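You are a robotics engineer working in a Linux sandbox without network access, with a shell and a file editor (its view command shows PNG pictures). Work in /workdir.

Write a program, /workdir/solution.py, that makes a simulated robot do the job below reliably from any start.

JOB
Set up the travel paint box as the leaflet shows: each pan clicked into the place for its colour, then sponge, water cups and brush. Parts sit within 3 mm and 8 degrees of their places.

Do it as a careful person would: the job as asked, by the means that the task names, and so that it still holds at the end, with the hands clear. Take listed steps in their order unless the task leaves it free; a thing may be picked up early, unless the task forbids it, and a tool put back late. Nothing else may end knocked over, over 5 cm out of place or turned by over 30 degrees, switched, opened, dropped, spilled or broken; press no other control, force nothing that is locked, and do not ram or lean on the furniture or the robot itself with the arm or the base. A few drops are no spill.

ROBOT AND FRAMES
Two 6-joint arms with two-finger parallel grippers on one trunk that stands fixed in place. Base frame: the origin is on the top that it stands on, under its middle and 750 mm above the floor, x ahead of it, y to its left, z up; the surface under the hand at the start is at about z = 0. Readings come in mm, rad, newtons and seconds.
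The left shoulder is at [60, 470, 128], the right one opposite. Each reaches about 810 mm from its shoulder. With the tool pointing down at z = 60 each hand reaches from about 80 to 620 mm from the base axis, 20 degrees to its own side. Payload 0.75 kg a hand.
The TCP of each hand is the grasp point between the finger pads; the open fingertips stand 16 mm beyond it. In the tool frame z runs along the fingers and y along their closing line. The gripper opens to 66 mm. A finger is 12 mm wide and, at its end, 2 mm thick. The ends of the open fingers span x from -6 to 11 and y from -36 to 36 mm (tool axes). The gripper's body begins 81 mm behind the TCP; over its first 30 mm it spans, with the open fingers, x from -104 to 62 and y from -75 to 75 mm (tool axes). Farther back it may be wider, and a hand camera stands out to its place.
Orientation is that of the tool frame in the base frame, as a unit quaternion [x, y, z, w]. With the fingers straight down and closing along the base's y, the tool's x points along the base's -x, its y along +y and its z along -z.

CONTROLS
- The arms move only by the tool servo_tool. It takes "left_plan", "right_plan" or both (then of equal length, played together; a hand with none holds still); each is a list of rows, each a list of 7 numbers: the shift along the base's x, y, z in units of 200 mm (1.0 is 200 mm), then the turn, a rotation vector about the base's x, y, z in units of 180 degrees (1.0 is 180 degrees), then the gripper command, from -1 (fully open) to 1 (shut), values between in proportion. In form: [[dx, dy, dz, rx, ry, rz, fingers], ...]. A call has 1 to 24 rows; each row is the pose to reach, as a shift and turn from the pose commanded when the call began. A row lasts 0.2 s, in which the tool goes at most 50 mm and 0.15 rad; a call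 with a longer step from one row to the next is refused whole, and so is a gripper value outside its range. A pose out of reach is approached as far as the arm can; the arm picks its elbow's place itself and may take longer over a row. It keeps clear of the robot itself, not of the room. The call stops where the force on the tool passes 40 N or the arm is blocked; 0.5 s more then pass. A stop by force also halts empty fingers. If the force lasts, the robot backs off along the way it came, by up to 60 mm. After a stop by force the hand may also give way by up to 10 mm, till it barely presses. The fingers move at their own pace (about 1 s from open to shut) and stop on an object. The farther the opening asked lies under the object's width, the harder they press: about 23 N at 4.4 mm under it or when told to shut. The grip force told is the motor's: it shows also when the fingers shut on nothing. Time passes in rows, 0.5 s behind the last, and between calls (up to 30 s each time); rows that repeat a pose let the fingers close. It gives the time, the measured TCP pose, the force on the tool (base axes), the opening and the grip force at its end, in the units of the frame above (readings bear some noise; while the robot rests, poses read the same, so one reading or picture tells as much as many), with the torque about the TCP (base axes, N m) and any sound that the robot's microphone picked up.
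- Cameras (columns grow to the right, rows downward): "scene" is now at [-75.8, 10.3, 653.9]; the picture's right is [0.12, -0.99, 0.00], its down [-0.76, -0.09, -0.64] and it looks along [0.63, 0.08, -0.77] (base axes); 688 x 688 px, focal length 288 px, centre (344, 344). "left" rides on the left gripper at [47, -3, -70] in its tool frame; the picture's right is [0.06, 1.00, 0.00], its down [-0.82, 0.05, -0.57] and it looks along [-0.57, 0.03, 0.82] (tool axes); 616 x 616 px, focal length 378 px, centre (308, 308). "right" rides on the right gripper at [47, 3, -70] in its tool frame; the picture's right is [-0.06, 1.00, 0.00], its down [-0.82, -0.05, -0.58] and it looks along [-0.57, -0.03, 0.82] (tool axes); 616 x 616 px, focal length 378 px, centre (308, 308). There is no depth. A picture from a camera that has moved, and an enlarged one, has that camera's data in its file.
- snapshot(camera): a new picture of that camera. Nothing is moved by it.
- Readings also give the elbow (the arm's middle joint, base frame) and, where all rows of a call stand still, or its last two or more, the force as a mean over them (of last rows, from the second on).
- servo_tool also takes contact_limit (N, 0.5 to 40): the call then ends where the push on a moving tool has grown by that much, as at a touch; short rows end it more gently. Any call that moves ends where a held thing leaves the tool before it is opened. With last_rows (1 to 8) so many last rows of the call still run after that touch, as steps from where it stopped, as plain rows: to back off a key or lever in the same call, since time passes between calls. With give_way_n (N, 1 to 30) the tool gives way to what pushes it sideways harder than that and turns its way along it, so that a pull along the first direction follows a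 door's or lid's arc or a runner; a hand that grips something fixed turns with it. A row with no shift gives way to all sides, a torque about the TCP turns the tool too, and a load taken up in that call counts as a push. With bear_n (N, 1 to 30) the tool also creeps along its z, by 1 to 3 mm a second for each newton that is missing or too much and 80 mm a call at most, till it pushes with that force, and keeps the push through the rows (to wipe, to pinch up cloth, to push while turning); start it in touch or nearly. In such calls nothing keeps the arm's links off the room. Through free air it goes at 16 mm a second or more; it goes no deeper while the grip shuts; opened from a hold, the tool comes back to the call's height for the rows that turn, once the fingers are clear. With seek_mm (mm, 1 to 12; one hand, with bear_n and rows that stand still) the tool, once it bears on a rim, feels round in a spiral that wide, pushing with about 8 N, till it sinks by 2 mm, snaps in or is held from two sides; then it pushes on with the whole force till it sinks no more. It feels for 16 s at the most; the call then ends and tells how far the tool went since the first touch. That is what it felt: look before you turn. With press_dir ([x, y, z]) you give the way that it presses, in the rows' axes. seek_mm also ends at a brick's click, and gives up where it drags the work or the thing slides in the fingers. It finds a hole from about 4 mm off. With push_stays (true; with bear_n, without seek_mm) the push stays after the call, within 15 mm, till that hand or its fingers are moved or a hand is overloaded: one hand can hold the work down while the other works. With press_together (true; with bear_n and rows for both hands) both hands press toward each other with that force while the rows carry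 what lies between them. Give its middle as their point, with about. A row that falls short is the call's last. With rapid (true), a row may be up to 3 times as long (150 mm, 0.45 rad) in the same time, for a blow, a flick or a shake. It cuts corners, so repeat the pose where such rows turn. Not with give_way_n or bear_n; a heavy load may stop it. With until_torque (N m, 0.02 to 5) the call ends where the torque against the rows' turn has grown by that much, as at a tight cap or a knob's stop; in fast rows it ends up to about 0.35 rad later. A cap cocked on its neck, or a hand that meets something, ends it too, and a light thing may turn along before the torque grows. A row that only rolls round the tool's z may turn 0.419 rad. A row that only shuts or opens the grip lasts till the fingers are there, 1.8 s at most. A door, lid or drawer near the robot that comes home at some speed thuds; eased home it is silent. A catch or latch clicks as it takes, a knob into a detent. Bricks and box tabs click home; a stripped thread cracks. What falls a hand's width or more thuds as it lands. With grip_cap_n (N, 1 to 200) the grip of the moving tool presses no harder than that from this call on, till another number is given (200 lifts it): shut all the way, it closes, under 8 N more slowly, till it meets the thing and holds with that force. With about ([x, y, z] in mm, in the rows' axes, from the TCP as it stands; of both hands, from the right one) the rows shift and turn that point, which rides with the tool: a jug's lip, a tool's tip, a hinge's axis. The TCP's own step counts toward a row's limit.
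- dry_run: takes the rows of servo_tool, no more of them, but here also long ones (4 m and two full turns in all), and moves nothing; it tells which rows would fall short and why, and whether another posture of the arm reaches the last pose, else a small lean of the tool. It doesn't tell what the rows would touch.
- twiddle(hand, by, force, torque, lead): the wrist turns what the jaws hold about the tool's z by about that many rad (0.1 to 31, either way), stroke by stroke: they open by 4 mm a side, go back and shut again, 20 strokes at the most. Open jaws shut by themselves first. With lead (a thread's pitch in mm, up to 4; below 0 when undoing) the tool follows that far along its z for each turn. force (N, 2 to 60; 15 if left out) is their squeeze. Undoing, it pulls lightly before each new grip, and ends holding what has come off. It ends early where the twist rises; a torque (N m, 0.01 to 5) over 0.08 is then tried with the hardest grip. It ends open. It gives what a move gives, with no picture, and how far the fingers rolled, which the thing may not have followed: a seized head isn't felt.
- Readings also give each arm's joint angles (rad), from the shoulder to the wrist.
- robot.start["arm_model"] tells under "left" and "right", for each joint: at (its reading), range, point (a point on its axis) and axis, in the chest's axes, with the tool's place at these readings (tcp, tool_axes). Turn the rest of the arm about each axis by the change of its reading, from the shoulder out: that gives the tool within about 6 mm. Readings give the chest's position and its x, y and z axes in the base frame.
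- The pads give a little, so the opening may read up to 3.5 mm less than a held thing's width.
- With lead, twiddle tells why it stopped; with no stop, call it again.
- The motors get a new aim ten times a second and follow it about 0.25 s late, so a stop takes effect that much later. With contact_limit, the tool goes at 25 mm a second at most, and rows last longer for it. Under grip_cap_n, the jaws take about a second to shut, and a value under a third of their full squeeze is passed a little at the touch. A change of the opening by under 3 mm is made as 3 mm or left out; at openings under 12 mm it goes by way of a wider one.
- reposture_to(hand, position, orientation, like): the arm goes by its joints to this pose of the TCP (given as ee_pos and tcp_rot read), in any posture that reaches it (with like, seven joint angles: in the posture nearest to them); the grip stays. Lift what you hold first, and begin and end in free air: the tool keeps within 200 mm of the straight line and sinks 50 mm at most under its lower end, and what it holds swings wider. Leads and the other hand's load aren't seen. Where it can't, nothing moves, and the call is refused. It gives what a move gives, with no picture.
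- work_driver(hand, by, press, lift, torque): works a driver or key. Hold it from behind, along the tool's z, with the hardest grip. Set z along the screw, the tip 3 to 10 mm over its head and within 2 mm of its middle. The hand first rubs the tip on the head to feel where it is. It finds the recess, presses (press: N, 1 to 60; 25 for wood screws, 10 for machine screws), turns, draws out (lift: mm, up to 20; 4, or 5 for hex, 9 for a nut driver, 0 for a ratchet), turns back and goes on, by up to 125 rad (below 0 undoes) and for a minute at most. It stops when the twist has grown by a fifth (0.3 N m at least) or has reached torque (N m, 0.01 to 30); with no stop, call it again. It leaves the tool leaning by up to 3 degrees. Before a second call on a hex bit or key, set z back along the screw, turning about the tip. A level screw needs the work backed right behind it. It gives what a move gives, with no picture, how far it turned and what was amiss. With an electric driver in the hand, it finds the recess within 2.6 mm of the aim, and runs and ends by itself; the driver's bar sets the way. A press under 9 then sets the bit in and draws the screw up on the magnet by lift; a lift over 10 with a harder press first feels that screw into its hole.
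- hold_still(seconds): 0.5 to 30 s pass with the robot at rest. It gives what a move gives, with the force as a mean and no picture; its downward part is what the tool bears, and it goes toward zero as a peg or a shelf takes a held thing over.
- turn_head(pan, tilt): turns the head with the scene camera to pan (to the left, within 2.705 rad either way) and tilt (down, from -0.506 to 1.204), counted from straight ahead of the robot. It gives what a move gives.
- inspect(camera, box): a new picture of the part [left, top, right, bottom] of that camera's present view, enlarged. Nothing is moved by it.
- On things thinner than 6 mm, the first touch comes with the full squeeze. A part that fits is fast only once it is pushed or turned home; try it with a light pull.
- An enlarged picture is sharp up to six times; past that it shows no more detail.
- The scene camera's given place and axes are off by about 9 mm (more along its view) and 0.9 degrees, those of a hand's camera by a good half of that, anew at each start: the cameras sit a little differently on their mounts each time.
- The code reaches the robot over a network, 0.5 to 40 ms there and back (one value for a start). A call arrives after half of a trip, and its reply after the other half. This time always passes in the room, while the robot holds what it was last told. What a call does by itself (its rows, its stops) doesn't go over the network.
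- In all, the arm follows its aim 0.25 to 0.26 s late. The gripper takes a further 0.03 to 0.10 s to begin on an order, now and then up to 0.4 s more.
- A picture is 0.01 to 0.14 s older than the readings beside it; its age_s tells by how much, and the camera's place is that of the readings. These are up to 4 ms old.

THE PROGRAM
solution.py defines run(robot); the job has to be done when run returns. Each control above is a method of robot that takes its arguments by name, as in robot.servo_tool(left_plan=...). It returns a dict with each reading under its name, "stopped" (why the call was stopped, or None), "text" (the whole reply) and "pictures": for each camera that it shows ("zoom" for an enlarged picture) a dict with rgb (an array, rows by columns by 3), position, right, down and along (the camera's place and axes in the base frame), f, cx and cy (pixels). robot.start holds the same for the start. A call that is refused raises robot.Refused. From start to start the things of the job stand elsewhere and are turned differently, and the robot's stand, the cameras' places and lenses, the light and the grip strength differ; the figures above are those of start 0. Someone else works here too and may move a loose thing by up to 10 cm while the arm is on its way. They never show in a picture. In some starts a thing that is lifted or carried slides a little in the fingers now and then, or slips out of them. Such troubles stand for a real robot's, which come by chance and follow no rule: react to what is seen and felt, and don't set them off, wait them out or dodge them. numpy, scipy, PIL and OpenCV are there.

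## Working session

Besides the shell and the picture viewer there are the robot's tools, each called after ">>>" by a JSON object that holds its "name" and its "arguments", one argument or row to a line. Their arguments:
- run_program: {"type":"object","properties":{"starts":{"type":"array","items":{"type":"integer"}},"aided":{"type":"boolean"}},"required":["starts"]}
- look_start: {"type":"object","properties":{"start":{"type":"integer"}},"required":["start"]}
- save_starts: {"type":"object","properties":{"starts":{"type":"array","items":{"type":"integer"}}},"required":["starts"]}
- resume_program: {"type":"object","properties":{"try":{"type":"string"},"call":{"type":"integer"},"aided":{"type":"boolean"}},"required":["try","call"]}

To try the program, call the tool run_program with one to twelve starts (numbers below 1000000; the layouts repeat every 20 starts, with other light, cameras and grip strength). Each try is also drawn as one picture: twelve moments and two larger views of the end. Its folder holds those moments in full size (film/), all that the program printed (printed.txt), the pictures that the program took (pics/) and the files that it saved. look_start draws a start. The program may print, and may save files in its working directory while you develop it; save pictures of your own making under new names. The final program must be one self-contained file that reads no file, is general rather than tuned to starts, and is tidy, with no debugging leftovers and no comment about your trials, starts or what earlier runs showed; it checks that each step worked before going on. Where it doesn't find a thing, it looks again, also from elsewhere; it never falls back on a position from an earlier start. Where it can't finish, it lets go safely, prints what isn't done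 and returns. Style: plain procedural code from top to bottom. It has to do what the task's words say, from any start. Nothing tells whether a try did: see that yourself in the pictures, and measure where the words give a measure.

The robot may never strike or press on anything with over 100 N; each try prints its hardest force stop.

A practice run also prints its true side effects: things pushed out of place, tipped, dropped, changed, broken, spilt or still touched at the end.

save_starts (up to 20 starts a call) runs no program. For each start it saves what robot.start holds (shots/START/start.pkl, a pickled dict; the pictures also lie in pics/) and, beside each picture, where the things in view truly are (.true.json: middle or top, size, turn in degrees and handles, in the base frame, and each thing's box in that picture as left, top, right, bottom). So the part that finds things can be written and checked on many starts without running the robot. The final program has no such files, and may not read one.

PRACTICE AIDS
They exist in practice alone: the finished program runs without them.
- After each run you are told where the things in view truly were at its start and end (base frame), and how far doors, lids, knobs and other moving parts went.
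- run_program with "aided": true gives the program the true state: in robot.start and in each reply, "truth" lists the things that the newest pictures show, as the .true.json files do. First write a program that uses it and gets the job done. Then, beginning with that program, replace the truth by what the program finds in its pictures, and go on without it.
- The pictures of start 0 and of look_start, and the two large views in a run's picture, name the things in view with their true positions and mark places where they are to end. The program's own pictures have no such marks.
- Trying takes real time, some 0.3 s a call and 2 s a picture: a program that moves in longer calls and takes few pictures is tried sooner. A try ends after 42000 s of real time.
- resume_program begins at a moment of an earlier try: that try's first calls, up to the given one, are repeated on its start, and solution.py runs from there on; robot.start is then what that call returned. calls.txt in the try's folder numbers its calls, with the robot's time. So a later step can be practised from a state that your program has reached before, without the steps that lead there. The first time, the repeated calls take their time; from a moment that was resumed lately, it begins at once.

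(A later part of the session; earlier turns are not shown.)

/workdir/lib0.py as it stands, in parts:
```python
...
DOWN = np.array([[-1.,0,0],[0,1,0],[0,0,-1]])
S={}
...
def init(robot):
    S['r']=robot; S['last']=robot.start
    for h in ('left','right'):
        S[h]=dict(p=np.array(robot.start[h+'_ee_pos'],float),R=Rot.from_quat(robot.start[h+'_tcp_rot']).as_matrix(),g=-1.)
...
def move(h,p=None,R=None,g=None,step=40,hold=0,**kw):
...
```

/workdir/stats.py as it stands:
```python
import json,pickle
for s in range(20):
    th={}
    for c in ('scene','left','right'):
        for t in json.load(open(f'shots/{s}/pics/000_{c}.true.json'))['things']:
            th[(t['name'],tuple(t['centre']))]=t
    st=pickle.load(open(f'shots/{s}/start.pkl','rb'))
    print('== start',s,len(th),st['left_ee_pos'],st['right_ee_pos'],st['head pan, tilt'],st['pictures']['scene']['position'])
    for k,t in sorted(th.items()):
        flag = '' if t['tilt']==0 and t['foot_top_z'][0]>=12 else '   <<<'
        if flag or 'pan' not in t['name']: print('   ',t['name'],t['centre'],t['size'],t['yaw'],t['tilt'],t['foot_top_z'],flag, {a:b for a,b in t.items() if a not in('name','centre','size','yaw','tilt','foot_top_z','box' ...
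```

>>> {"name": "run_program", "arguments": {
  "starts": [0],
  "aided": true
}}

```text
start 0: the program ran to its end; ended at 11 s after 14 calls; force stops 0; side effects: none; picture: runs/003_start0/film.png
truly, at the start (base frame, mm): firm sponge block middle [478.0, 361.0, 23.0], turned -134.0 degrees; small water cup middle [397.0, -95.0, 27.0], turned -90.0 degrees; small water cup middle [196.0, -210.0, 27.0], turned 40.0 degrees; short travel brush middle [466.0, -122.0, 28.0], turned -90.0 degrees; white full pan middle [413.0, -153.0, 19.0], turned 179.0 degrees; yellow full pan middle [156.0, 171.0, 6.0], turned -30.0 degrees; orange full pan middle [365.0, -231.0, 13.0], turned 178.0 degrees; red full pan middle [197.0, 406.0, 15.0], turned -22.0 degrees; pink full pan middle [403.0, 359.0, 19.0], turned 30.0 degrees; purple full pan middle [368.0, -176.0, 19.0], turned 17.0 degrees; blue full pan middle [180.0, 72.0, 13.0], turned -122.0 degrees; teal full pan middle [273.0, -126.0, 19.0], turned -126.0 degrees; green full pan middle [199.0, 2.0, 19.0], turned 93.0 degrees; brown full pan middle [446.0, 279.0, 19.0], turned -13.0 degrees; grey full pan middle [355.0, 390.0, 19.0], turned 37.0 degrees; black full pan middle [249.0, -230.0, 13.0], turned 0.0 degrees
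truly, at the end (base frame, mm): firm sponge block middle [478.0, 361.0, 23.0], turned -134.0 degrees; small water cup middle [397.0, -95.0, 27.0], turned -90.0 degrees; small water cup middle [196.0, -210.0, 27.0], turned 40.0 degrees; short travel brush middle [466.0, -122.0, 28.0], turned -90.0 degrees; white full pan middle [413.0, -153.0, 19.0], turned 179.0 degrees; yellow full pan middle [156.0, 171.0, 6.0], turned -30.0 degrees; orange full pan middle [365.0, -231.0, 13.0], turned 178.0 degrees; red full pan middle [197.0, 406.0, 15.0], turned -22.0 degrees; pink full pan middle [403.0, 359.0, 19.0], turned 30.0 degrees; purple full pan middle [368.0, -176.0, 19.0], turned 17.0 degrees; blue full pan middle [180.0, 72.0, 13.0], turned -122.0 degrees; teal full pan middle [273.0, -126.0, 19.0], turned -126.0 degrees; green full pan middle [199.0, 2.0, 19.0], turned 93.0 degrees; brown full pan middle [446.0, 279.0, 19.0], turned -13.0 degrees; grey full pan middle [355.0, 390.0, 19.0], turned 37.0 degrees; black full pan middle [249.0, -230.0, 13.0], turned 0.0 degrees
left cmd [300. 420. 260.] err [ 2.4 -1.   6.6] roterr [-0.6 -0.1 -0.1] F [2.9, -1.0, 2.5] gap 66.0 None t 2.4 []
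time: 2.4
left_ee_pos: [302.4, 419.0, 266.6]
left_tcp_rot: [0.001, 1.0, -0.005, 0.001]
left_wrist_force: [2.9, -1.0, 2.5]
left_torque: [-0.01, -0.14, 0.01]
left_finger_gap: 66.0
left_finger_force: 0.1
left_joint angles: [0.199, -0.361, 0.0, 1.81, 0.009, 1.691, 0.199]
left_elbow: [11.0, 480.0, 429.8]
right_ee_pos: [305.1, -180.7, 255.9]
right_tcp_rot: [-0.001, 1.0, -0.005, -0.002]
right_wrist_force: [0.8, 0.1, -0.5]
right_torque: [0.03, 0.0, 0.02]
right_finger_gap: 66.0
right_finger_force: 0.0
right_joint angles: [0.871, 0.079, 0.0, 1.381, -0.003, 1.693, 0.867]
right_elbow: [114.0, -406.1, 422.1]
left joints allow a turn about the tool's z of: [3.142, -2.793]
chest position: [0.1, -0.1, 128.0]
chest axes: [[1.0, 0.0, 0.0], [0.0, 1.0, 0.0], [0.0, 0.0, 1.0]]
head pan, tilt: [0.12, 0.878]
right cmd [ 300. -420.  260.] err [2.5 0.6 1.2] roterr [0.3 0.2 0.1] F [4.3, 0.0, 2.3] gap 66.0 None t 4.1 []
taken
3.82 times; it has an f, cx and cy of its own {'position': array([-75.8,  10.3, 653.9]), 'right': array([ 0.1209, -0.9927,  0.    ]), 'down': array([-0.7639, -0.0931, -0.6386]), 'along': array([ 0.6339,  0.0772, -0.7695]), 'f': 1102.7, 'cx': 347.8, 'cy': 561.9, 'age_s': 0.031, 'rgb': (688, 688, 3)}
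5.73 times; it has an f, cx and cy of its own {'position': array([-75.8,  10.3, 653.9]), 'right': array([ 0.1209, -0.9927,  0.    ]), 'down': array([-0.7639, -0.0931, -0.6386]), 'along': array([ 0.6339,  0.0772, -0.7695]), 'f': 1654.1, 'cx': 424.3, 'cy': 97.5, 'age_s': 0.038, 'rgb': (688, 688, 3)}
2.15 times; it has an f, cx and cy of its own {'position': array([-75.8,  10.3, 653.9]), 'right': array([ 0.1209, -0.9927,  0.    ]), 'down': array([-0.7639, -0.0931, -0.6386]), 'along': array([ 0.6339,  0.0772, -0.7695]), 'f': 620.3, 'cx': 374.1, 'cy': 251.6, 'age_s': 0.024, 'rgb': (688, 688, 3)}
left cmd [300.  90. 200.] err [0.  2.3 7.1] roterr [-0.2 -0.8  0.9] F [-5.2, 5.3, -3.1] gap 66.0 None t 6.6 []
left cmd [300.  90. 120.] err [-1.7  1.2 14.1] roterr [-0.8 -0.6  0.7] F [0.8, -0.4, 1.8] gap 66.0 None t 7.5 []
left cmd [300.  90. 120.] err [-0.2  0.9 -7.4] roterr [ 0.8  1.1 -0.1] F [3.4, -5.7, -0.2] gap 66.0 None t 9.1 []
left cmd [300.  90.  70.] err [-0.9  1.6 10.2] roterr [-0.7 -0.6  0. ] F [0.5, -0.3, 1.9] gap 0.0 None t 10.8 []
```

```bash
cd /workdir; ls runs/003_start0 runs/003_start0/pics; cat runs/003_start0/calls.txt | cut -c1-200
```

```text
runs/003_start0:
calls.txt
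film
film.png
pics
printed.txt
solution.py

runs/003_start0/pics:
000_left.json
000_left.png
000_right.json
000_right.png
000_scene.json
000_scene.png
003_scene.json
003_scene.png
004_zoom.json
004_zoom.png
005_zoom.json
005_zoom.png
006_zoom.json
006_zoom.png
008_left.json
008_left.png
010_left.json
010_left.png
012_left.json
012_left.png
015_left.json
015_left.png
1 2.4 s servo_tool
2 4.1 s servo_tool
3 4.1 s snapshot
4 4.1 s inspect
5 4.2 s inspect
6 4.2 s inspect
7 6.6 s servo_tool
8 6.6 s snapshot
9 7.5 s servo_tool
10 7.5 s snapshot
11 9.1 s servo_tool
12 9.1 s snapshot
13 10.8 s servo_tool
14 10.8 s snapshot
```

View /workdir/runs/003_start0/pics/004_zoom.png

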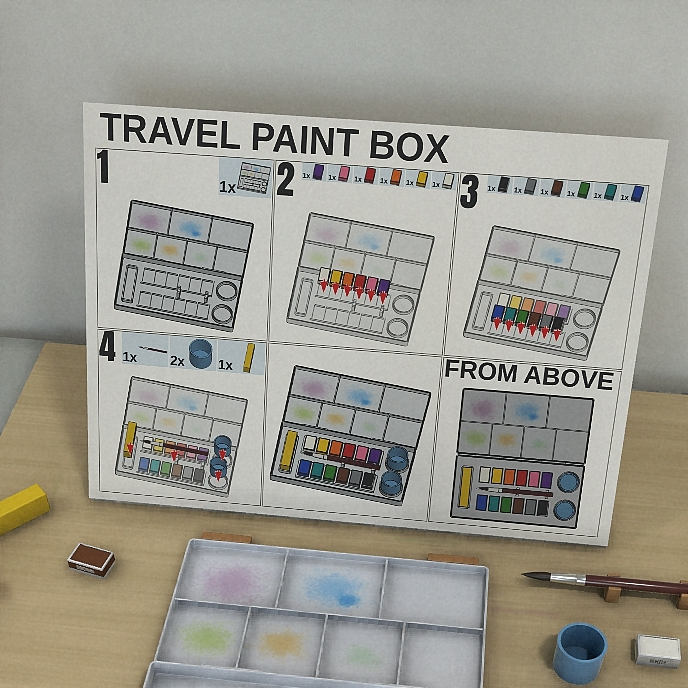

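View /workdir/runs/003_start0/pics/005_zoom.png

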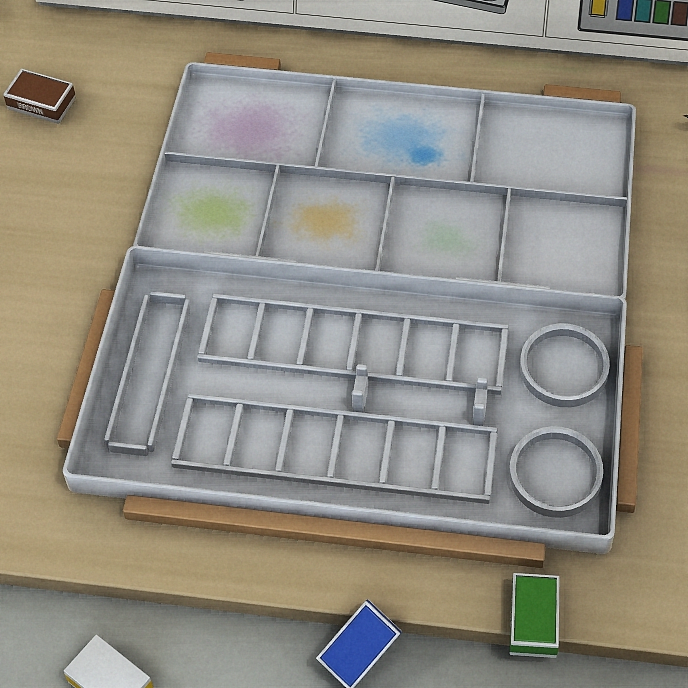

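View /workdir/runs/003_start0/pics/006_zoom.png

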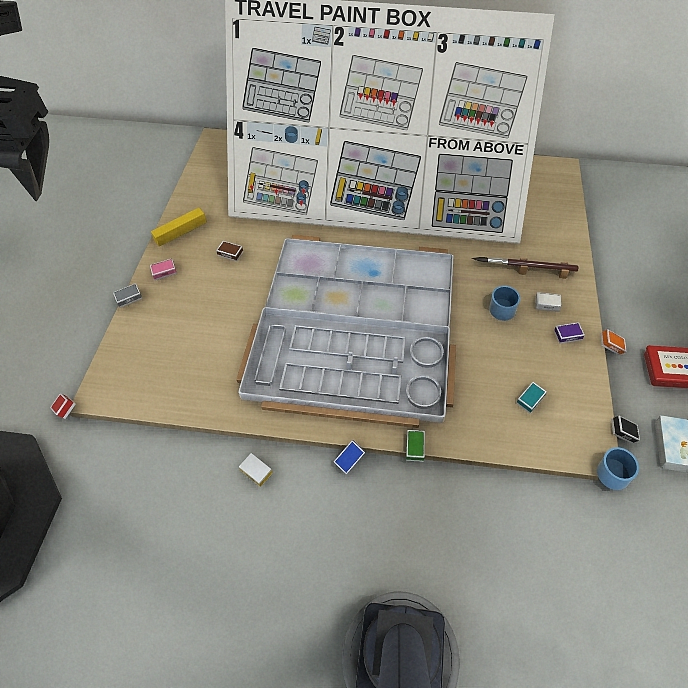

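View /workdir/runs/003_start0/pics/010_left.png

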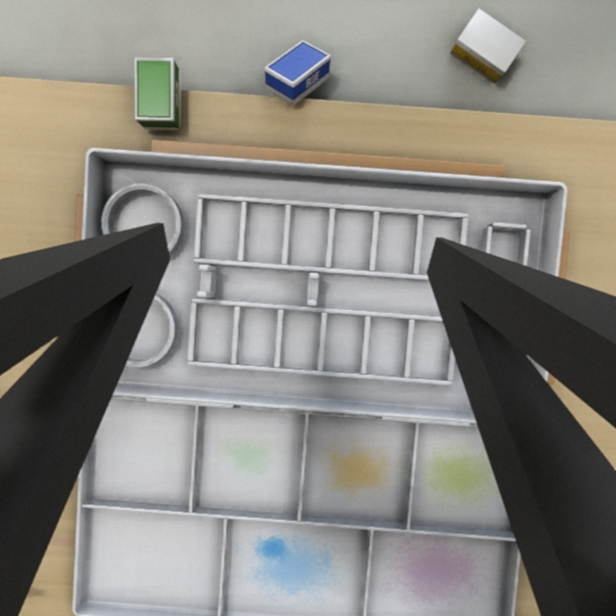

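View /workdir/runs/003_start0/pics/015_left.png

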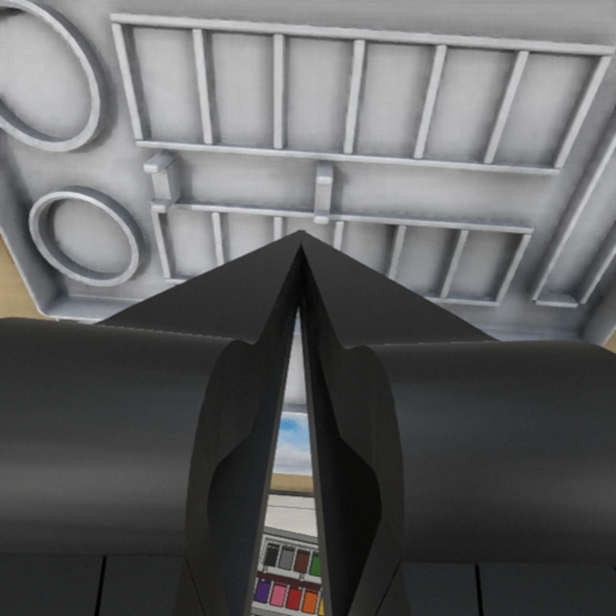

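```bash
cd /workdir
python3 -c "
import cv2,numpy as np
ims=[cv2.resize(cv2.imread(f'shots/{s}/pics/000_scene.png'),(344,344),interpolation=cv2.INTER_AREA) for s in range(20)]
cv2.imwrite('/tmp/m.png',np.vstack([np.hstack(ims[i*5:i*5+5]) for i in range(4)]))
"
cat lib0.py > solution.py; cat >> solution.py <<'E'
def run(robot):
    init(robot)
    for h,s in (('left',1),('right',-1)):
        move(h,[S[h]['p'][0],S[h]['p'][1],max(280,S[h]['p'][2])],DOWN)
        move(h,[300,s*560,300],DOWN)
    r=robot.snapshot(camera='scene')
    p=r['pictures']['scene']
    def proj(X):
        d=np.array(X)-p['position']; z=d@p['along']
        return np.array([p['cx']+p['f']*(d@p['right'])/z,p['cy']+p['f']*(d@p['down'])/z])
    for X,w in (([560,60,110],90),([300,60,10],160),([240,330,10],75),([240,60,10],75),([240,-210,10],75),([450,330,10],75),([450,-210,10],75)):
        u=proj(X)
        r=robot.inspect(camera='scene',box=[int(u[0]-w),int(u[1]-w),int(u[0]+w),int(u[1]+w)])
E
```

```text
(no output)
```

View /tmp/m.png

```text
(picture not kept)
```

```bash
cd /workdir; tail -15 solution.py
```

```text
    print(h,'cmd',np.round(c['p'],1),'err',np.round(pm-c['p'],1),'roterr',np.round(np.degrees(Rot.from_matrix(Rm@c['R'].T).as_rotvec()),1),'F',r[h+'_wrist_force'],'gap',r[h+'_finger_gap'],r['stopped'],'t',r['time'],list(r.get('pictures',{})))
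    return r
def run(robot):
    init(robot)
    for h,s in (('left',1),('right',-1)):
        move(h,[S[h]['p'][0],S[h]['p'][1],max(280,S[h]['p'][2])],DOWN)
        move(h,[300,s*560,300],DOWN)
    r=robot.snapshot(camera='scene')
    p=r['pictures']['scene']
    def proj(X):
        d=np.array(X)-p['position']; z=d@p['along']
        return np.array([p['cx']+p['f']*(d@p['right'])/z,p['cy']+p['f']*(d@p['down'])/z])
    for X,w in (([560,60,110],90),([300,60,10],160),([240,330,10],75),([240,60,10],75),([240,-210,10],75),([450,330,10],75),([450,-210,10],75)):
        u=proj(X)
        r=robot.inspect(camera='scene',box=[int(u[0]-w),int(u[1]-w),int(u[0]+w),int(u[1]+w)])
```

>>> {"name": "run_program", "arguments": {
  "starts": [0,1,3,8]
}}

```text
start 0: the program ran to its end; ended at 8 s after 12 calls; force stops 0; side effects: none; picture: runs/004_start0/film.png
truly, at the start (base frame, mm): firm sponge block middle [478.0, 361.0, 23.0], turned -134.0 degrees; small water cup middle [397.0, -95.0, 27.0], turned -90.0 degrees; small water cup middle [196.0, -210.0, 27.0], turned 40.0 degrees; short travel brush middle [466.0, -122.0, 28.0], turned -90.0 degrees; white full pan middle [413.0, -153.0, 19.0], turned 179.0 degrees; yellow full pan middle [156.0, 171.0, 6.0], turned -30.0 degrees; orange full pan middle [365.0, -231.0, 13.0], turned 178.0 degrees; red full pan middle [197.0, 406.0, 15.0], turned -22.0 degrees; pink full pan middle [403.0, 359.0, 19.0], turned 30.0 degrees; purple full pan middle [368.0, -176.0, 19.0], turned 17.0 degrees; blue full pan middle [180.0, 72.0, 13.0], turned -122.0 degrees; teal full pan middle [273.0, -126.0, 19.0], turned -126.0 degrees; green full pan middle [199.0, 2.0, 19.0], turned 93.0 degrees; brown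 full pan middle [446.0, 279.0, 19.0], turned -13.0 degrees; grey full pan middle [355.0, 390.0, 19.0], turned 37.0 degrees; black full pan middle [249.0, -230.0, 13.0], turned 0.0 degrees
truly, at the end (base frame, mm): firm sponge block middle [478.0, 361.0, 23.0], turned -134.0 degrees; small water cup middle [397.0, -95.0, 27.0], turned -90.0 degrees; small water cup middle [196.0, -210.0, 27.0], turned 40.0 degrees; short travel brush middle [466.0, -122.0, 28.0], turned -90.0 degrees; white full pan middle [413.0, -153.0, 19.0], turned 179.0 degrees; yellow full pan middle [156.0, 171.0, 6.0], turned -30.0 degrees; orange full pan middle [365.0, -231.0, 13.0], turned 178.0 degrees; red full pan middle [197.0, 406.0, 15.0], turned -22.0 degrees; pink full pan middle [403.0, 359.0, 19.0], turned 30.0 degrees; purple full pan middle [368.0, -176.0, 19.0], turned 17.0 degrees; blue full pan middle [180.0, 72.0, 13.0], turned -122.0 degrees; teal full pan middle [273.0, -126.0, 19.0], turned -126.0 degrees; green full pan middle [199.0, 2.0, 19.0], turned 93.0 degrees; brown full pan middle [446.0, 279.0, 19.0], turned -13.0 degrees; grey full pan middle [355.0, 390.0, 19.0], turned 37.0 degrees; black full pan middle [249.0, -230.0, 13.0], turned 0.0 degrees
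left cmd [347.7  69.7 280. ] err [-0.2 -0.7  3.6] roterr [-0.8 -0.5 -0. ] F [-2.7, 2.9, -0.5] gap 66.0 None t 1.1 []
left cmd [300. 560. 300.] err [-1.  -2.6  6.8] roterr [-1.4 -0.3 -0.2] F [-2.8, -1.5, -3.9] gap 66.0 None t 4.5 []
right cmd [ 305.  -180.5  280. ] err [-1.6 -1.7  2.7] roterr [-0.2 -0.1  0.1] F [-2.9, -3.1, -3.4] gap 66.0 None t 5.2 []
right cmd [ 300. -560.  300.] err [-3.7  1.9  3. ] roterr [0.8 0.  0.1] F [-2.4, 1.2, -3.4] gap 66.0 None t 7.7 []

start 1: the program ran to its end; ended at 8 s after 12 calls; force stops 0; side effects: none; picture: runs/004_start1/film.png
truly, at the start (base frame, mm): firm sponge block middle [180.0, 164.0, 19.0], turned 136.0 degrees; small water cup middle [175.0, -149.0, 20.0], turned 74.0 degrees; small water cup middle [261.0, -45.0, 27.0], turned 55.0 degrees; short travel brush middle [466.0, -72.0, 28.0], turned -90.0 degrees; white full pan middle [207.0, -18.0, 19.0], turned 122.0 degrees; yellow full pan middle [416.0, 430.0, 19.0], turned 104.0 degrees; orange full pan middle [420.0, -74.0, 19.0], turned 79.0 degrees; red full pan middle [370.0, 462.0, 6.0], turned 96.0 degrees; pink full pan middle [166.0, 367.0, 10.0], turned -33.0 degrees; purple full pan middle [277.0, -108.0, 19.0], turned -83.0 degrees; blue full pan middle [281.0, 304.0, 19.0], turned 22.0 degrees; teal full pan middle [233.0, -167.0, 19.0], turned 26.0 degrees; green full pan middle [393.0, -30.0, 19.0], turned -102.0 degrees; brown full pan middle [467.0, 411.0, 19.0], turned -21.0 degrees; grey full pan middle [287.0, 464.0, 12.0], turned -1.0 degrees; black full pan middle [207.0, -77.0, 19.0], turned 162.0 degrees
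truly, at the end (base frame, mm): firm sponge block middle [180.0, 164.0, 19.0], turned 136.0 degrees; small water cup middle [175.0, -149.0, 20.0], turned 74.0 degrees; small water cup middle [261.0, -45.0, 27.0], turned 55.0 degrees; short travel brush middle [466.0, -72.0, 28.0], turned -90.0 degrees; white full pan middle [207.0, -18.0, 19.0], turned 122.0 degrees; yellow full pan middle [416.0, 430.0, 19.0], turned 104.0 degrees; orange full pan middle [420.0, -74.0, 19.0], turned 79.0 degrees; red full pan middle [370.0, 462.0, 6.0], turned 96.0 degrees; pink full pan middle [166.0, 367.0, 10.0], turned -33.0 degrees; purple full pan middle [277.0, -108.0, 19.0], turned -83.0 degrees; blue full pan middle [281.0, 304.0, 19.0], turned 22.0 degrees; teal full pan middle [233.0, -167.0, 19.0], turned 26.0 degrees; green full pan middle [393.0, -30.0, 19.0], turned -102.0 degrees; brown full pan middle [467.0, 411.0, 19.0], turned -21.0 degrees; grey full pan middle [287.0, 464.0, 12.0], turned -1.0 degrees; black full pan middle [207.0, -77.0, 19.0], turned 162.0 degrees
left cmd [336.9 110.1 280. ] err [-0.5  0.5  2.5] roterr [-0.3 -0.3 -0. ] F [-3.5, 5.2, -4.4] gap 66.0 None t 0.9 []
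left cmd [300. 560. 300.] err [-2.5 -1.1  5.1] roterr [-1.1 -0.2 -0.1] F [-2.7, -0.3, -2.9] gap 66.0 None t 3.9 []
right cmd [ 328.4 -131.5  280. ] err [ 0.  -0.2  2. ] roterr [ 0.6 -0.1 -0. ] F [-3.1, -3.5, -4.7] gap 66.0 None t 4.8 []
right cmd [ 300. -560.  300.] err [-2.3  2.5  5. ] roterr [ 1.  -0.2  0.2] F [-1.7, 0.9, -3.3] gap 66.0 None t 7.5 []

start 3: the program ran to its end; ended at 7 s after 12 calls; force stops 0; side effects: none; picture: runs/004_start3/film.png
truly, at the start (base frame, mm): firm sponge block middle [427.0, 371.0, 23.0], turned -112.0 degrees; small water cup middle [393.0, -164.0, 27.0], turned -127.0 degrees; small water cup middle [157.0, -140.0, 17.0], turned 88.0 degrees; short travel brush middle [466.0, -122.0, 28.0], turned -90.0 degrees; white full pan middle [548.0, -150.0, 19.0], turned -114.0 degrees; yellow full pan middle [229.0, 279.0, 19.0], turned -90.0 degrees; orange full pan middle [268.0, -184.0, 19.0], turned -153.0 degrees; red full pan middle [340.0, 413.0, 6.0], turned 79.0 degrees; pink full pan middle [327.0, 294.0, 19.0], turned -125.0 degrees; purple full pan middle [171.0, 21.0, 10.0], turned 76.0 degrees; blue full pan middle [468.0, 230.0, 19.0], turned 175.0 degrees; teal full pan middle [208.0, -30.0, 19.0], turned 5.0 degrees; green full pan middle [204.0, -87.0, 19.0], turned -118.0 degrees; brown full pan middle [375.0, 268.0, 19.0], turned -6.0 degrees; grey full pan middle [208.0, 406.0, 16.0], turned 23.0 degrees; black full pan middle [305.0, -85.0, 19.0], turned -141.0 degrees
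truly, at the end (base frame, mm): firm sponge block middle [427.0, 371.0, 23.0], turned -112.0 degrees; small water cup middle [393.0, -164.0, 27.0], turned -127.0 degrees; small water cup middle [157.0, -140.0, 17.0], turned 88.0 degrees; short travel brush middle [466.0, -122.0, 28.0], turned -90.0 degrees; white full pan middle [548.0, -150.0, 19.0], turned -114.0 degrees; yellow full pan middle [229.0, 279.0, 19.0], turned -90.0 degrees; orange full pan middle [268.0, -184.0, 19.0], turned -153.0 degrees; red full pan middle [340.0, 413.0, 6.0], turned 79.0 degrees; pink full pan middle [327.0, 294.0, 19.0], turned -125.0 degrees; purple full pan middle [171.0, 21.0, 10.0], turned 76.0 degrees; blue full pan middle [468.0, 230.0, 19.0], turned 175.0 degrees; teal full pan middle [208.0, -30.0, 19.0], turned 5.0 degrees; green full pan middle [204.0, -87.0, 19.0], turned -118.0 degrees; brown full pan middle [375.0, 268.0, 19.0], turned -6.0 degrees; grey full pan middle [208.0, 406.0, 16.0], turned 23.0 degrees; black full pan middle [305.0, -85.0, 19.0], turned -141.0 degrees
left cmd [325.  140.9 280. ] err [-0.9  0.7  1.9] roterr [-0.3 -0.2 -0. ] F [-2.6, 3.1, -2.6] gap 65.9 None t 1.0 []
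left cmd [300. 560. 300.] err [-1.5 -1.   4.5] roterr [-0.8 -0.2  0. ] F [-1.7, -0.4, -3.9] gap 65.9 None t 3.7 []
right cmd [ 266.  -116.2  280. ] err [-0.2 -0.1 -2.1] roterr [-0.5  0.3  0.1] F [0.1, -2.6, -2.4] gap 65.9 None t 4.4 []
right cmd [ 300. -560.  300.] err [-2.6  0.2  3.9] roterr [ 1.  -0.2  0. ] F [-2.6, 0.0, -3.1] gap 65.9 None t 7.3 []

start 8: the program ran to its end; ended at 5 s after 12 calls; force stops 0; side effects: none; picture: runs/004_start8/film.png
truly, at the start (base frame, mm): firm sponge block middle [169.0, 204.0, 8.0], turned -167.0 degrees; small water cup middle [406.0, -255.0, 27.0], turned -61.0 degrees; small water cup middle [535.0, -299.0, 27.0], turned -126.0 degrees; short travel brush middle [467.0, -222.0, 28.0], turned -90.0 degrees; white full pan middle [268.0, -197.0, 19.0], turned -123.0 degrees; yellow full pan middle [387.0, 154.0, 19.0], turned 161.0 degrees; orange full pan middle [379.0, -328.0, 14.0], turned -180.0 degrees; red full pan middle [307.0, 259.0, 19.0], turned -165.0 degrees; pink full pan middle [181.0, 315.0, 6.0], turned 148.0 degrees; purple full pan middle [330.0, -209.0, 19.0], turned 15.0 degrees; blue full pan middle [389.0, 296.0, 19.0], turned -174.0 degrees; teal full pan middle [183.0, -330.0, 6.0], turned -135.0 degrees; green full pan middle [200.0, -245.0, 19.0], turned -36.0 degrees; brown full pan middle [479.0, 227.0, 19.0], turned 18.0 degrees; grey full pan middle [466.0, 278.0, 19.0], turned 152.0 degrees; black full pan middle [206.0, -173.0, 19.0], turned -105.0 degrees
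truly, at the end (base frame, mm): firm sponge block middle [169.0, 204.0, 8.0], turned -167.0 degrees; small water cup middle [406.0, -255.0, 27.0], turned -61.0 degrees; small water cup middle [535.0, -299.0, 27.0], turned -126.0 degrees; short travel brush middle [467.0, -222.0, 28.0], turned -90.0 degrees; white full pan middle [268.0, -197.0, 19.0], turned -123.0 degrees; yellow full pan middle [387.0, 154.0, 19.0], turned 161.0 degrees; orange full pan middle [379.0, -328.0, 14.0], turned -180.0 degrees; red full pan middle [307.0, 259.0, 19.0], turned -165.0 degrees; pink full pan middle [181.0, 315.0, 6.0], turned 148.0 degrees; purple full pan middle [330.0, -209.0, 19.0], turned 15.0 degrees; blue full pan middle [389.0, 296.0, 19.0], turned -174.0 degrees; teal full pan middle [183.0, -330.0, 6.0], turned -135.0 degrees; green full pan middle [200.0, -245.0, 19.0], turned -36.0 degrees; brown full pan middle [479.0, 227.0, 19.0], turned 18.0 degrees; grey full pan middle [466.0, 278.0, 19.0], turned 152.0 degrees; black full pan middle [206.0, -173.0, 19.0], turned -105.0 degrees
left cmd [395.7 469.5 280. ] err [-1.4  0.2 -3. ] roterr [0.  0.5 0.1] F [-3.5, 1.4, -2.4] gap 66.0 None t 1.0 []
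left cmd [300. 560. 300.] err [6.4 1.  1. ] roterr [-0.2  0.  -0.2] F [3.2, 1.3, 1.9] gap 66.0 None t 2.3 []
right cmd [ 291.5 -364.3  342.4] err [ 0.1  0.4 -0.2] roterr [-0.2  0.2  0.1] F [1.8, 0.4, 1.9] gap 66.0 None t 3.1 []
right cmd [ 300. -560.  300.] err [-1.5  0.4  2.3] roterr [ 0.1 -0.6  0.2] F [0.2, 0.3, 2.3] gap 66.0 None t 4.8 []
```

```bash
cd /workdir; ls runs/004_start1/pics; python3 -c "
import cv2,numpy as np
ims=[cv2.imread(f'runs/004_start{s}/pics/006_zoom.png') for s in (1,3,8)]
cv2.imwrite('/tmp/m.png',np.hstack(ims))
"
```

```text
000_left.json
000_left.png
000_right.json
000_right.png
000_scene.json
000_scene.png
006_scene.json
006_scene.png
007_zoom.json
007_zoom.png
008_zoom.json
008_zoom.png
009_zoom.json
009_zoom.png
010_zoom.json
010_zoom.png
011_zoom.json
011_zoom.png
012_zoom.json
012_zoom.png
013_zoom.json
013_zoom.png[ WARN:0@0.008] global loadsave.cpp:275 findDecoder imread_('runs/004_start1/pics/006_zoom.png'): can't open/read file: check file path/integrity
[ WARN:0@0.008] global loadsave.cpp:275 findDecoder imread_('runs/004_start3/pics/006_zoom.png'): can't open/read file: check file path/integrity
Traceback (most recent call last):
  File "<string>", line 4, in <module>
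    cv2.imwrite('/tmp/m.png',np.hstack(ims))
                             ~~~~~~~~~^^^^^
ValueError: all the input arrays must have same number of dimensions, but the array at index 0 has 1 dimension(s) and the array at index 2 has 3 dimension(s)
```

View /tmp/m.png

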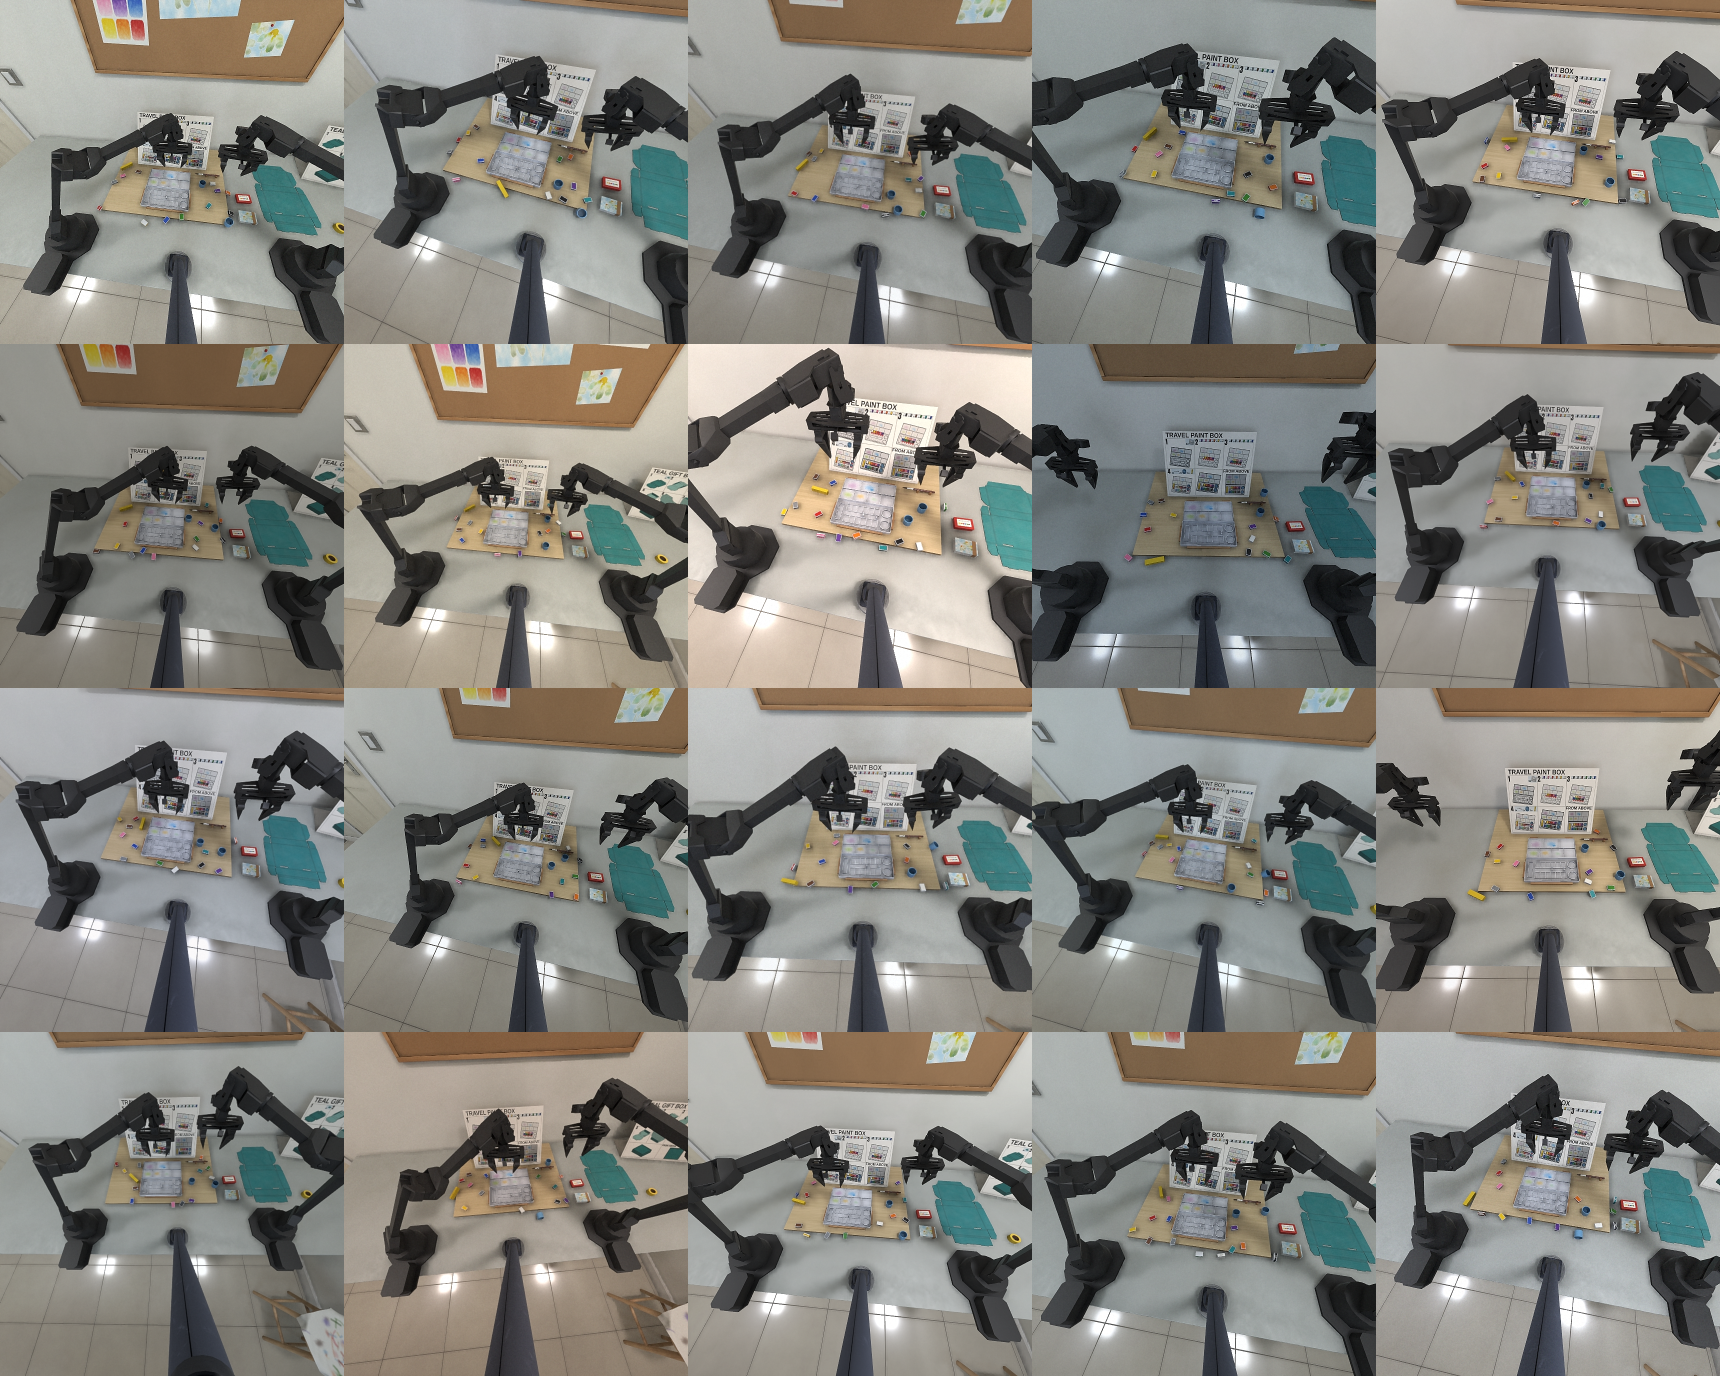

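```bash
cd /workdir; python3 -c "
import cv2,numpy as np,glob
ims=[cv2.imread(sorted(glob.glob(f'runs/004_start{s}/pics/*_zoom.png'))[0])[80:620,40:660] for s in (1,3,8)]
cv2.imwrite('/tmp/m2.png',np.hstack(ims))
"
```

```text
(no output)
```

View /tmp/m2.png

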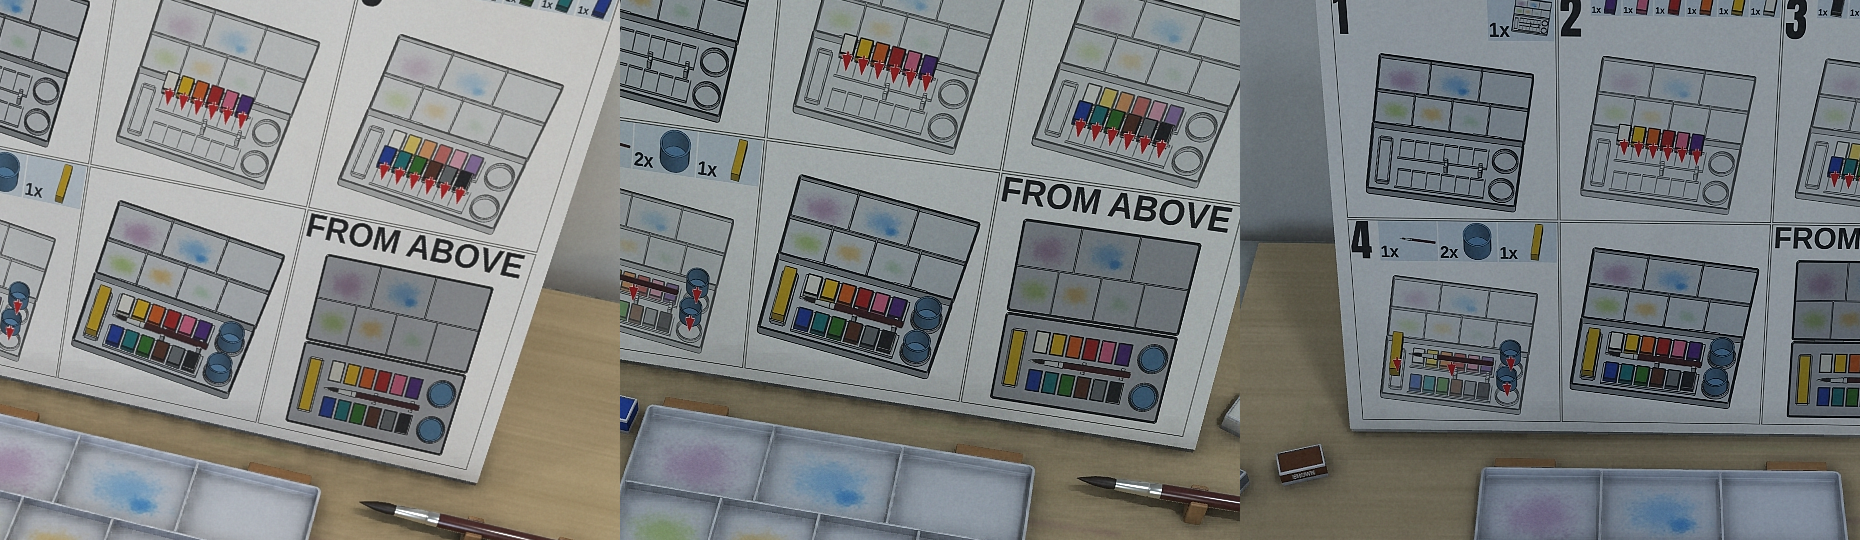

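```bash
cd /workdir; cat > lib1.py <<'E'
import numpy as np, time, pickle
from scipy.spatial.transform import Rotation as Rot
DOWN = np.array([[-1.,0,0],[0,1,0],[0,0,-1]])
S={}
LOG=[]
def rot(v): return Rot.from_rotvec(v).as_matrix()
def rvec(R): return Rot.from_matrix(R).as_rotvec()
def rz(a): return rot([0,0,a])
def pose(R,p):
    T=np.eye(4); T[:3,:3]=R; T[:3,3]=p; return T
def fk(h,q,jac=False):
    s=1 if h=='left' else -1
    ax=[(0,0,-s),(0,1,0),(0,1,0),(0,0,-s),(0,1,0),(0,0,-s)]
    off=[(60,470*s,128),(0,0,0),(59.55,0,300),(0,0,0),(0,0,300),(0,0,0)]
    R=np.eye(3);p=np.zeros(3);A=[];P=[]
    for a,o,t in zip(ax,off,q):
        p=p+R@o; A.append(R@a);P.append(p); R=R@rot(np.array(a)*t)
    p=p+R@[0,0,199.8]
    T=pose(R,p)
    if not jac: return T
    A=np.array(A);P=np.array(P)
    return T,np.hstack([np.cross(A,p-P),A]).T
def ik(h,T,q):
    q=np.array(q,float)
    for i in range(30):
        F,J=fk(h,q,True)
        e=np.r_[T[:3,3]-F[:3,3],rvec(T[:3,:3]@F[:3,:3].T)]
        d=np.linalg.solve(J,e); q+=d*min(1,0.5/max(1e-9,abs(d).max()))
        if abs(d).max()<1e-7: break
    return q
def joints(h,r=None):
    r=r or S['last']; return np.delete(r[h+'_joint angles'],2)
def meas(h,r=None):
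    r=r or S['last']; return pose(Rot.from_quat(r[h+'_tcp_rot']).as_matrix(),r[h+'_ee_pos'])
def init(robot):
    S['r']=robot; S['last']=robot.start
    for h in ('left','right'):
        S[h]=dict(T=meas(h),g=-1.)
def note(tag,r,**kw):
    d={k:v for k,v in r.items() if k!='pictures'}; d.update(tag=tag,cmd={h:S[h]['T'].copy() for h in('left','right')},**kw); 
    d['pics']={c:{a:b for a,b in p.items() if a!='rgb'} for c,p in r.get('pictures',{}).items()}
    LOG.append(d)
def save(): pickle.dump(LOG,open('log.pkl','wb'))
def move(h,p=None,R=None,g=None,step=40,hold=0,tag='',**kw):
    c=S[h]
    p=c['T'][:3,3] if p is None else np.array(p,float); R=c['T'][:3,:3] if R is None else R; g=c['g'] if g is None else g
    while True:
        d=p-c['T'][:3,3]; rv=rvec(R@c['T'][:3,:3].T)
        n=max(1,int(np.ceil(max(np.linalg.norm(d)/step,np.linalg.norm(rv)/0.14))))
        m=min(n,24-hold)
        rows=[list(d*(i+1)/n/200)+list(rv*(i+1)/n/np.pi)+[g] for i in range(m)]
        rows+= [rows[-1]]*hold
        r=S['r'].servo_tool(**{h+'_plan':rows},**kw); S['last']=r
        c['T']=pose(rot(rv*m/n)@c['T'][:3,:3],c['T'][:3,3]+d*m/n); c['g']=g
        note(tag,r,hand=h)
        if m==n or r['stopped']: break
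    return r
def movej(h,q,**kw):
    T=fk(h,q); return move(h,T[:3,3],T[:3,:3],**kw)
def snap(cam,box=None,tag=''):
    r=S['r'].snapshot(camera=cam) if box is None else S['r'].inspect(camera=cam,box=box)
    note(tag,r,cam=cam,box=box,state={k:v for k,v in S['last'].items() if k!='pictures'})
    p=r['pictures'][cam if box is None else 'zoom']
    return p
E
python3 -c "
from lib1 import *
for s in (0,5,8):
    st=pickle.load(open(f'shots/{s}/start.pkl','rb'))
    for h in ('left','right'):
        m=st['arm_model'][h]; T=fk(h,np.delete(m['at'],2)); print(np.round(T[:3,3]-[0,0,128]-m['tcp'],2),np.round(np.degrees(rvec(T[:3,:3]@np.array(m['tool_axes']))),2), np.round(T[:3,3]-st[h+'_ee_pos'],2))
"
cat lib1.py > solution.py; cat >> solution.py <<'E'
def run(robot):
    init(robot)
    move('right',[300,-500,300],DOWN)
    h='left'
    r=robot.dry_run(left_plan=[[0,0,0.1,0,0,0,-1],[2,0,0.1,0,0,0,-1]]); print(r['text'])
    T=pose(rz(-np.pi/2)@DOWN,[300,90,130])
    r=robot.reposture_to(hand=h,position=list(T[:3,3]),orientation=list(Rot.from_matrix(T[:3,:3]).as_quat())); S['last']=r; S[h]['T']=T; note('rep',r,hand=h)
    q0=ik(h,T,joints(h))
    for j in range(6):
        for d in list(np.arange(1,11)*0.004)+list(0.04-np.arange(1,21)*0.004)+list(-0.04+np.arange(1,11)*0.004):
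            q=q0.copy(); q[j]+=d
            movej(h,q,tag=f'j{j}')
    for i in range(4): 
        r=robot.hold_still(seconds=3); note('hold',r,hand=h)
    save()
E
```

```text
[-0.15  0.02 -0.11] [-0.    0.05 -0.05] [-0.05 -0.28 -0.11]
[-0.06  0.05 -0.06] [0.01 0.05 0.05] [-0.36  0.05  0.04]
[-0.11  0.02 -0.16] [ 0.    0.05 -0.05] [-0.11  0.12 -0.16]
[-0.09 -0.01 -0.09] [0.   0.06 0.04] [-0.09 -0.01 -0.09]
[-0.12 -0.01 -0.06] [-0.01  0.05 -0.05] [-0.12 -0.21  0.24]
[-0.09  0.03 -0.09] [0.   0.05 0.05] [-0.29  0.03 -0.19]
```

>>> {"name": "run_program", "arguments": {
  "starts": [0]
}}

```text
start 0: the program ran to its end; ended at 190 s after 247 calls; force stops 0; side effects: none; picture: runs/005_start0/film.png
truly, at the start (base frame, mm): firm sponge block middle [478.0, 361.0, 23.0], turned -134.0 degrees; small water cup middle [397.0, -95.0, 27.0], turned -90.0 degrees; small water cup middle [196.0, -210.0, 27.0], turned 40.0 degrees; short travel brush middle [466.0, -122.0, 28.0], turned -90.0 degrees; white full pan middle [413.0, -153.0, 19.0], turned 179.0 degrees; yellow full pan middle [156.0, 171.0, 6.0], turned -30.0 degrees; orange full pan middle [365.0, -231.0, 13.0], turned 178.0 degrees; red full pan middle [197.0, 406.0, 15.0], turned -22.0 degrees; pink full pan middle [403.0, 359.0, 19.0], turned 30.0 degrees; purple full pan middle [368.0, -176.0, 19.0], turned 17.0 degrees; blue full pan middle [180.0, 72.0, 13.0], turned -122.0 degrees; teal full pan middle [273.0, -126.0, 19.0], turned -126.0 degrees; green full pan middle [199.0, 2.0, 19.0], turned 93.0 degrees; brown full pan middle [446.0, 279.0, 19.0], turned -13.0 degrees; grey full pan middle [355.0, 390.0, 19.0], turned 37.0 degrees; black full pan middle [249.0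, -230.0, 13.0], turned 0.0 degrees
truly, at the end (base frame, mm): firm sponge block middle [478.0, 361.0, 23.0], turned -134.0 degrees; small water cup middle [397.0, -95.0, 27.0], turned -90.0 degrees; small water cup middle [196.0, -210.0, 27.0], turned 40.0 degrees; short travel brush middle [466.0, -122.0, 28.0], turned -90.0 degrees; white full pan middle [413.0, -153.0, 19.0], turned 179.0 degrees; yellow full pan middle [156.0, 171.0, 6.0], turned -30.0 degrees; orange full pan middle [365.0, -231.0, 13.0], turned 178.0 degrees; red full pan middle [197.0, 406.0, 15.0], turned -22.0 degrees; pink full pan middle [403.0, 359.0, 19.0], turned 30.0 degrees; purple full pan middle [368.0, -176.0, 19.0], turned 17.0 degrees; blue full pan middle [180.0, 72.0, 13.0], turned -122.0 degrees; teal full pan middle [273.0, -126.0, 19.0], turned -126.0 degrees; green full pan middle [199.0, 2.0, 19.0], turned 93.0 degrees; brown full pan middle [446.0, 279.0, 19.0], turned -13.0 degrees; grey full pan middle [355.0, 390.0, 19.0], turned 37.0 degrees; black full pan middle [249.0, -230.0, 13.0], turned 0.0 degrees
left hand would fall short: row 2 (row 2: the arm is stretched; short by 363.0 mm and 0.0 rad; no clear posture reaches the last pose from here)
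```

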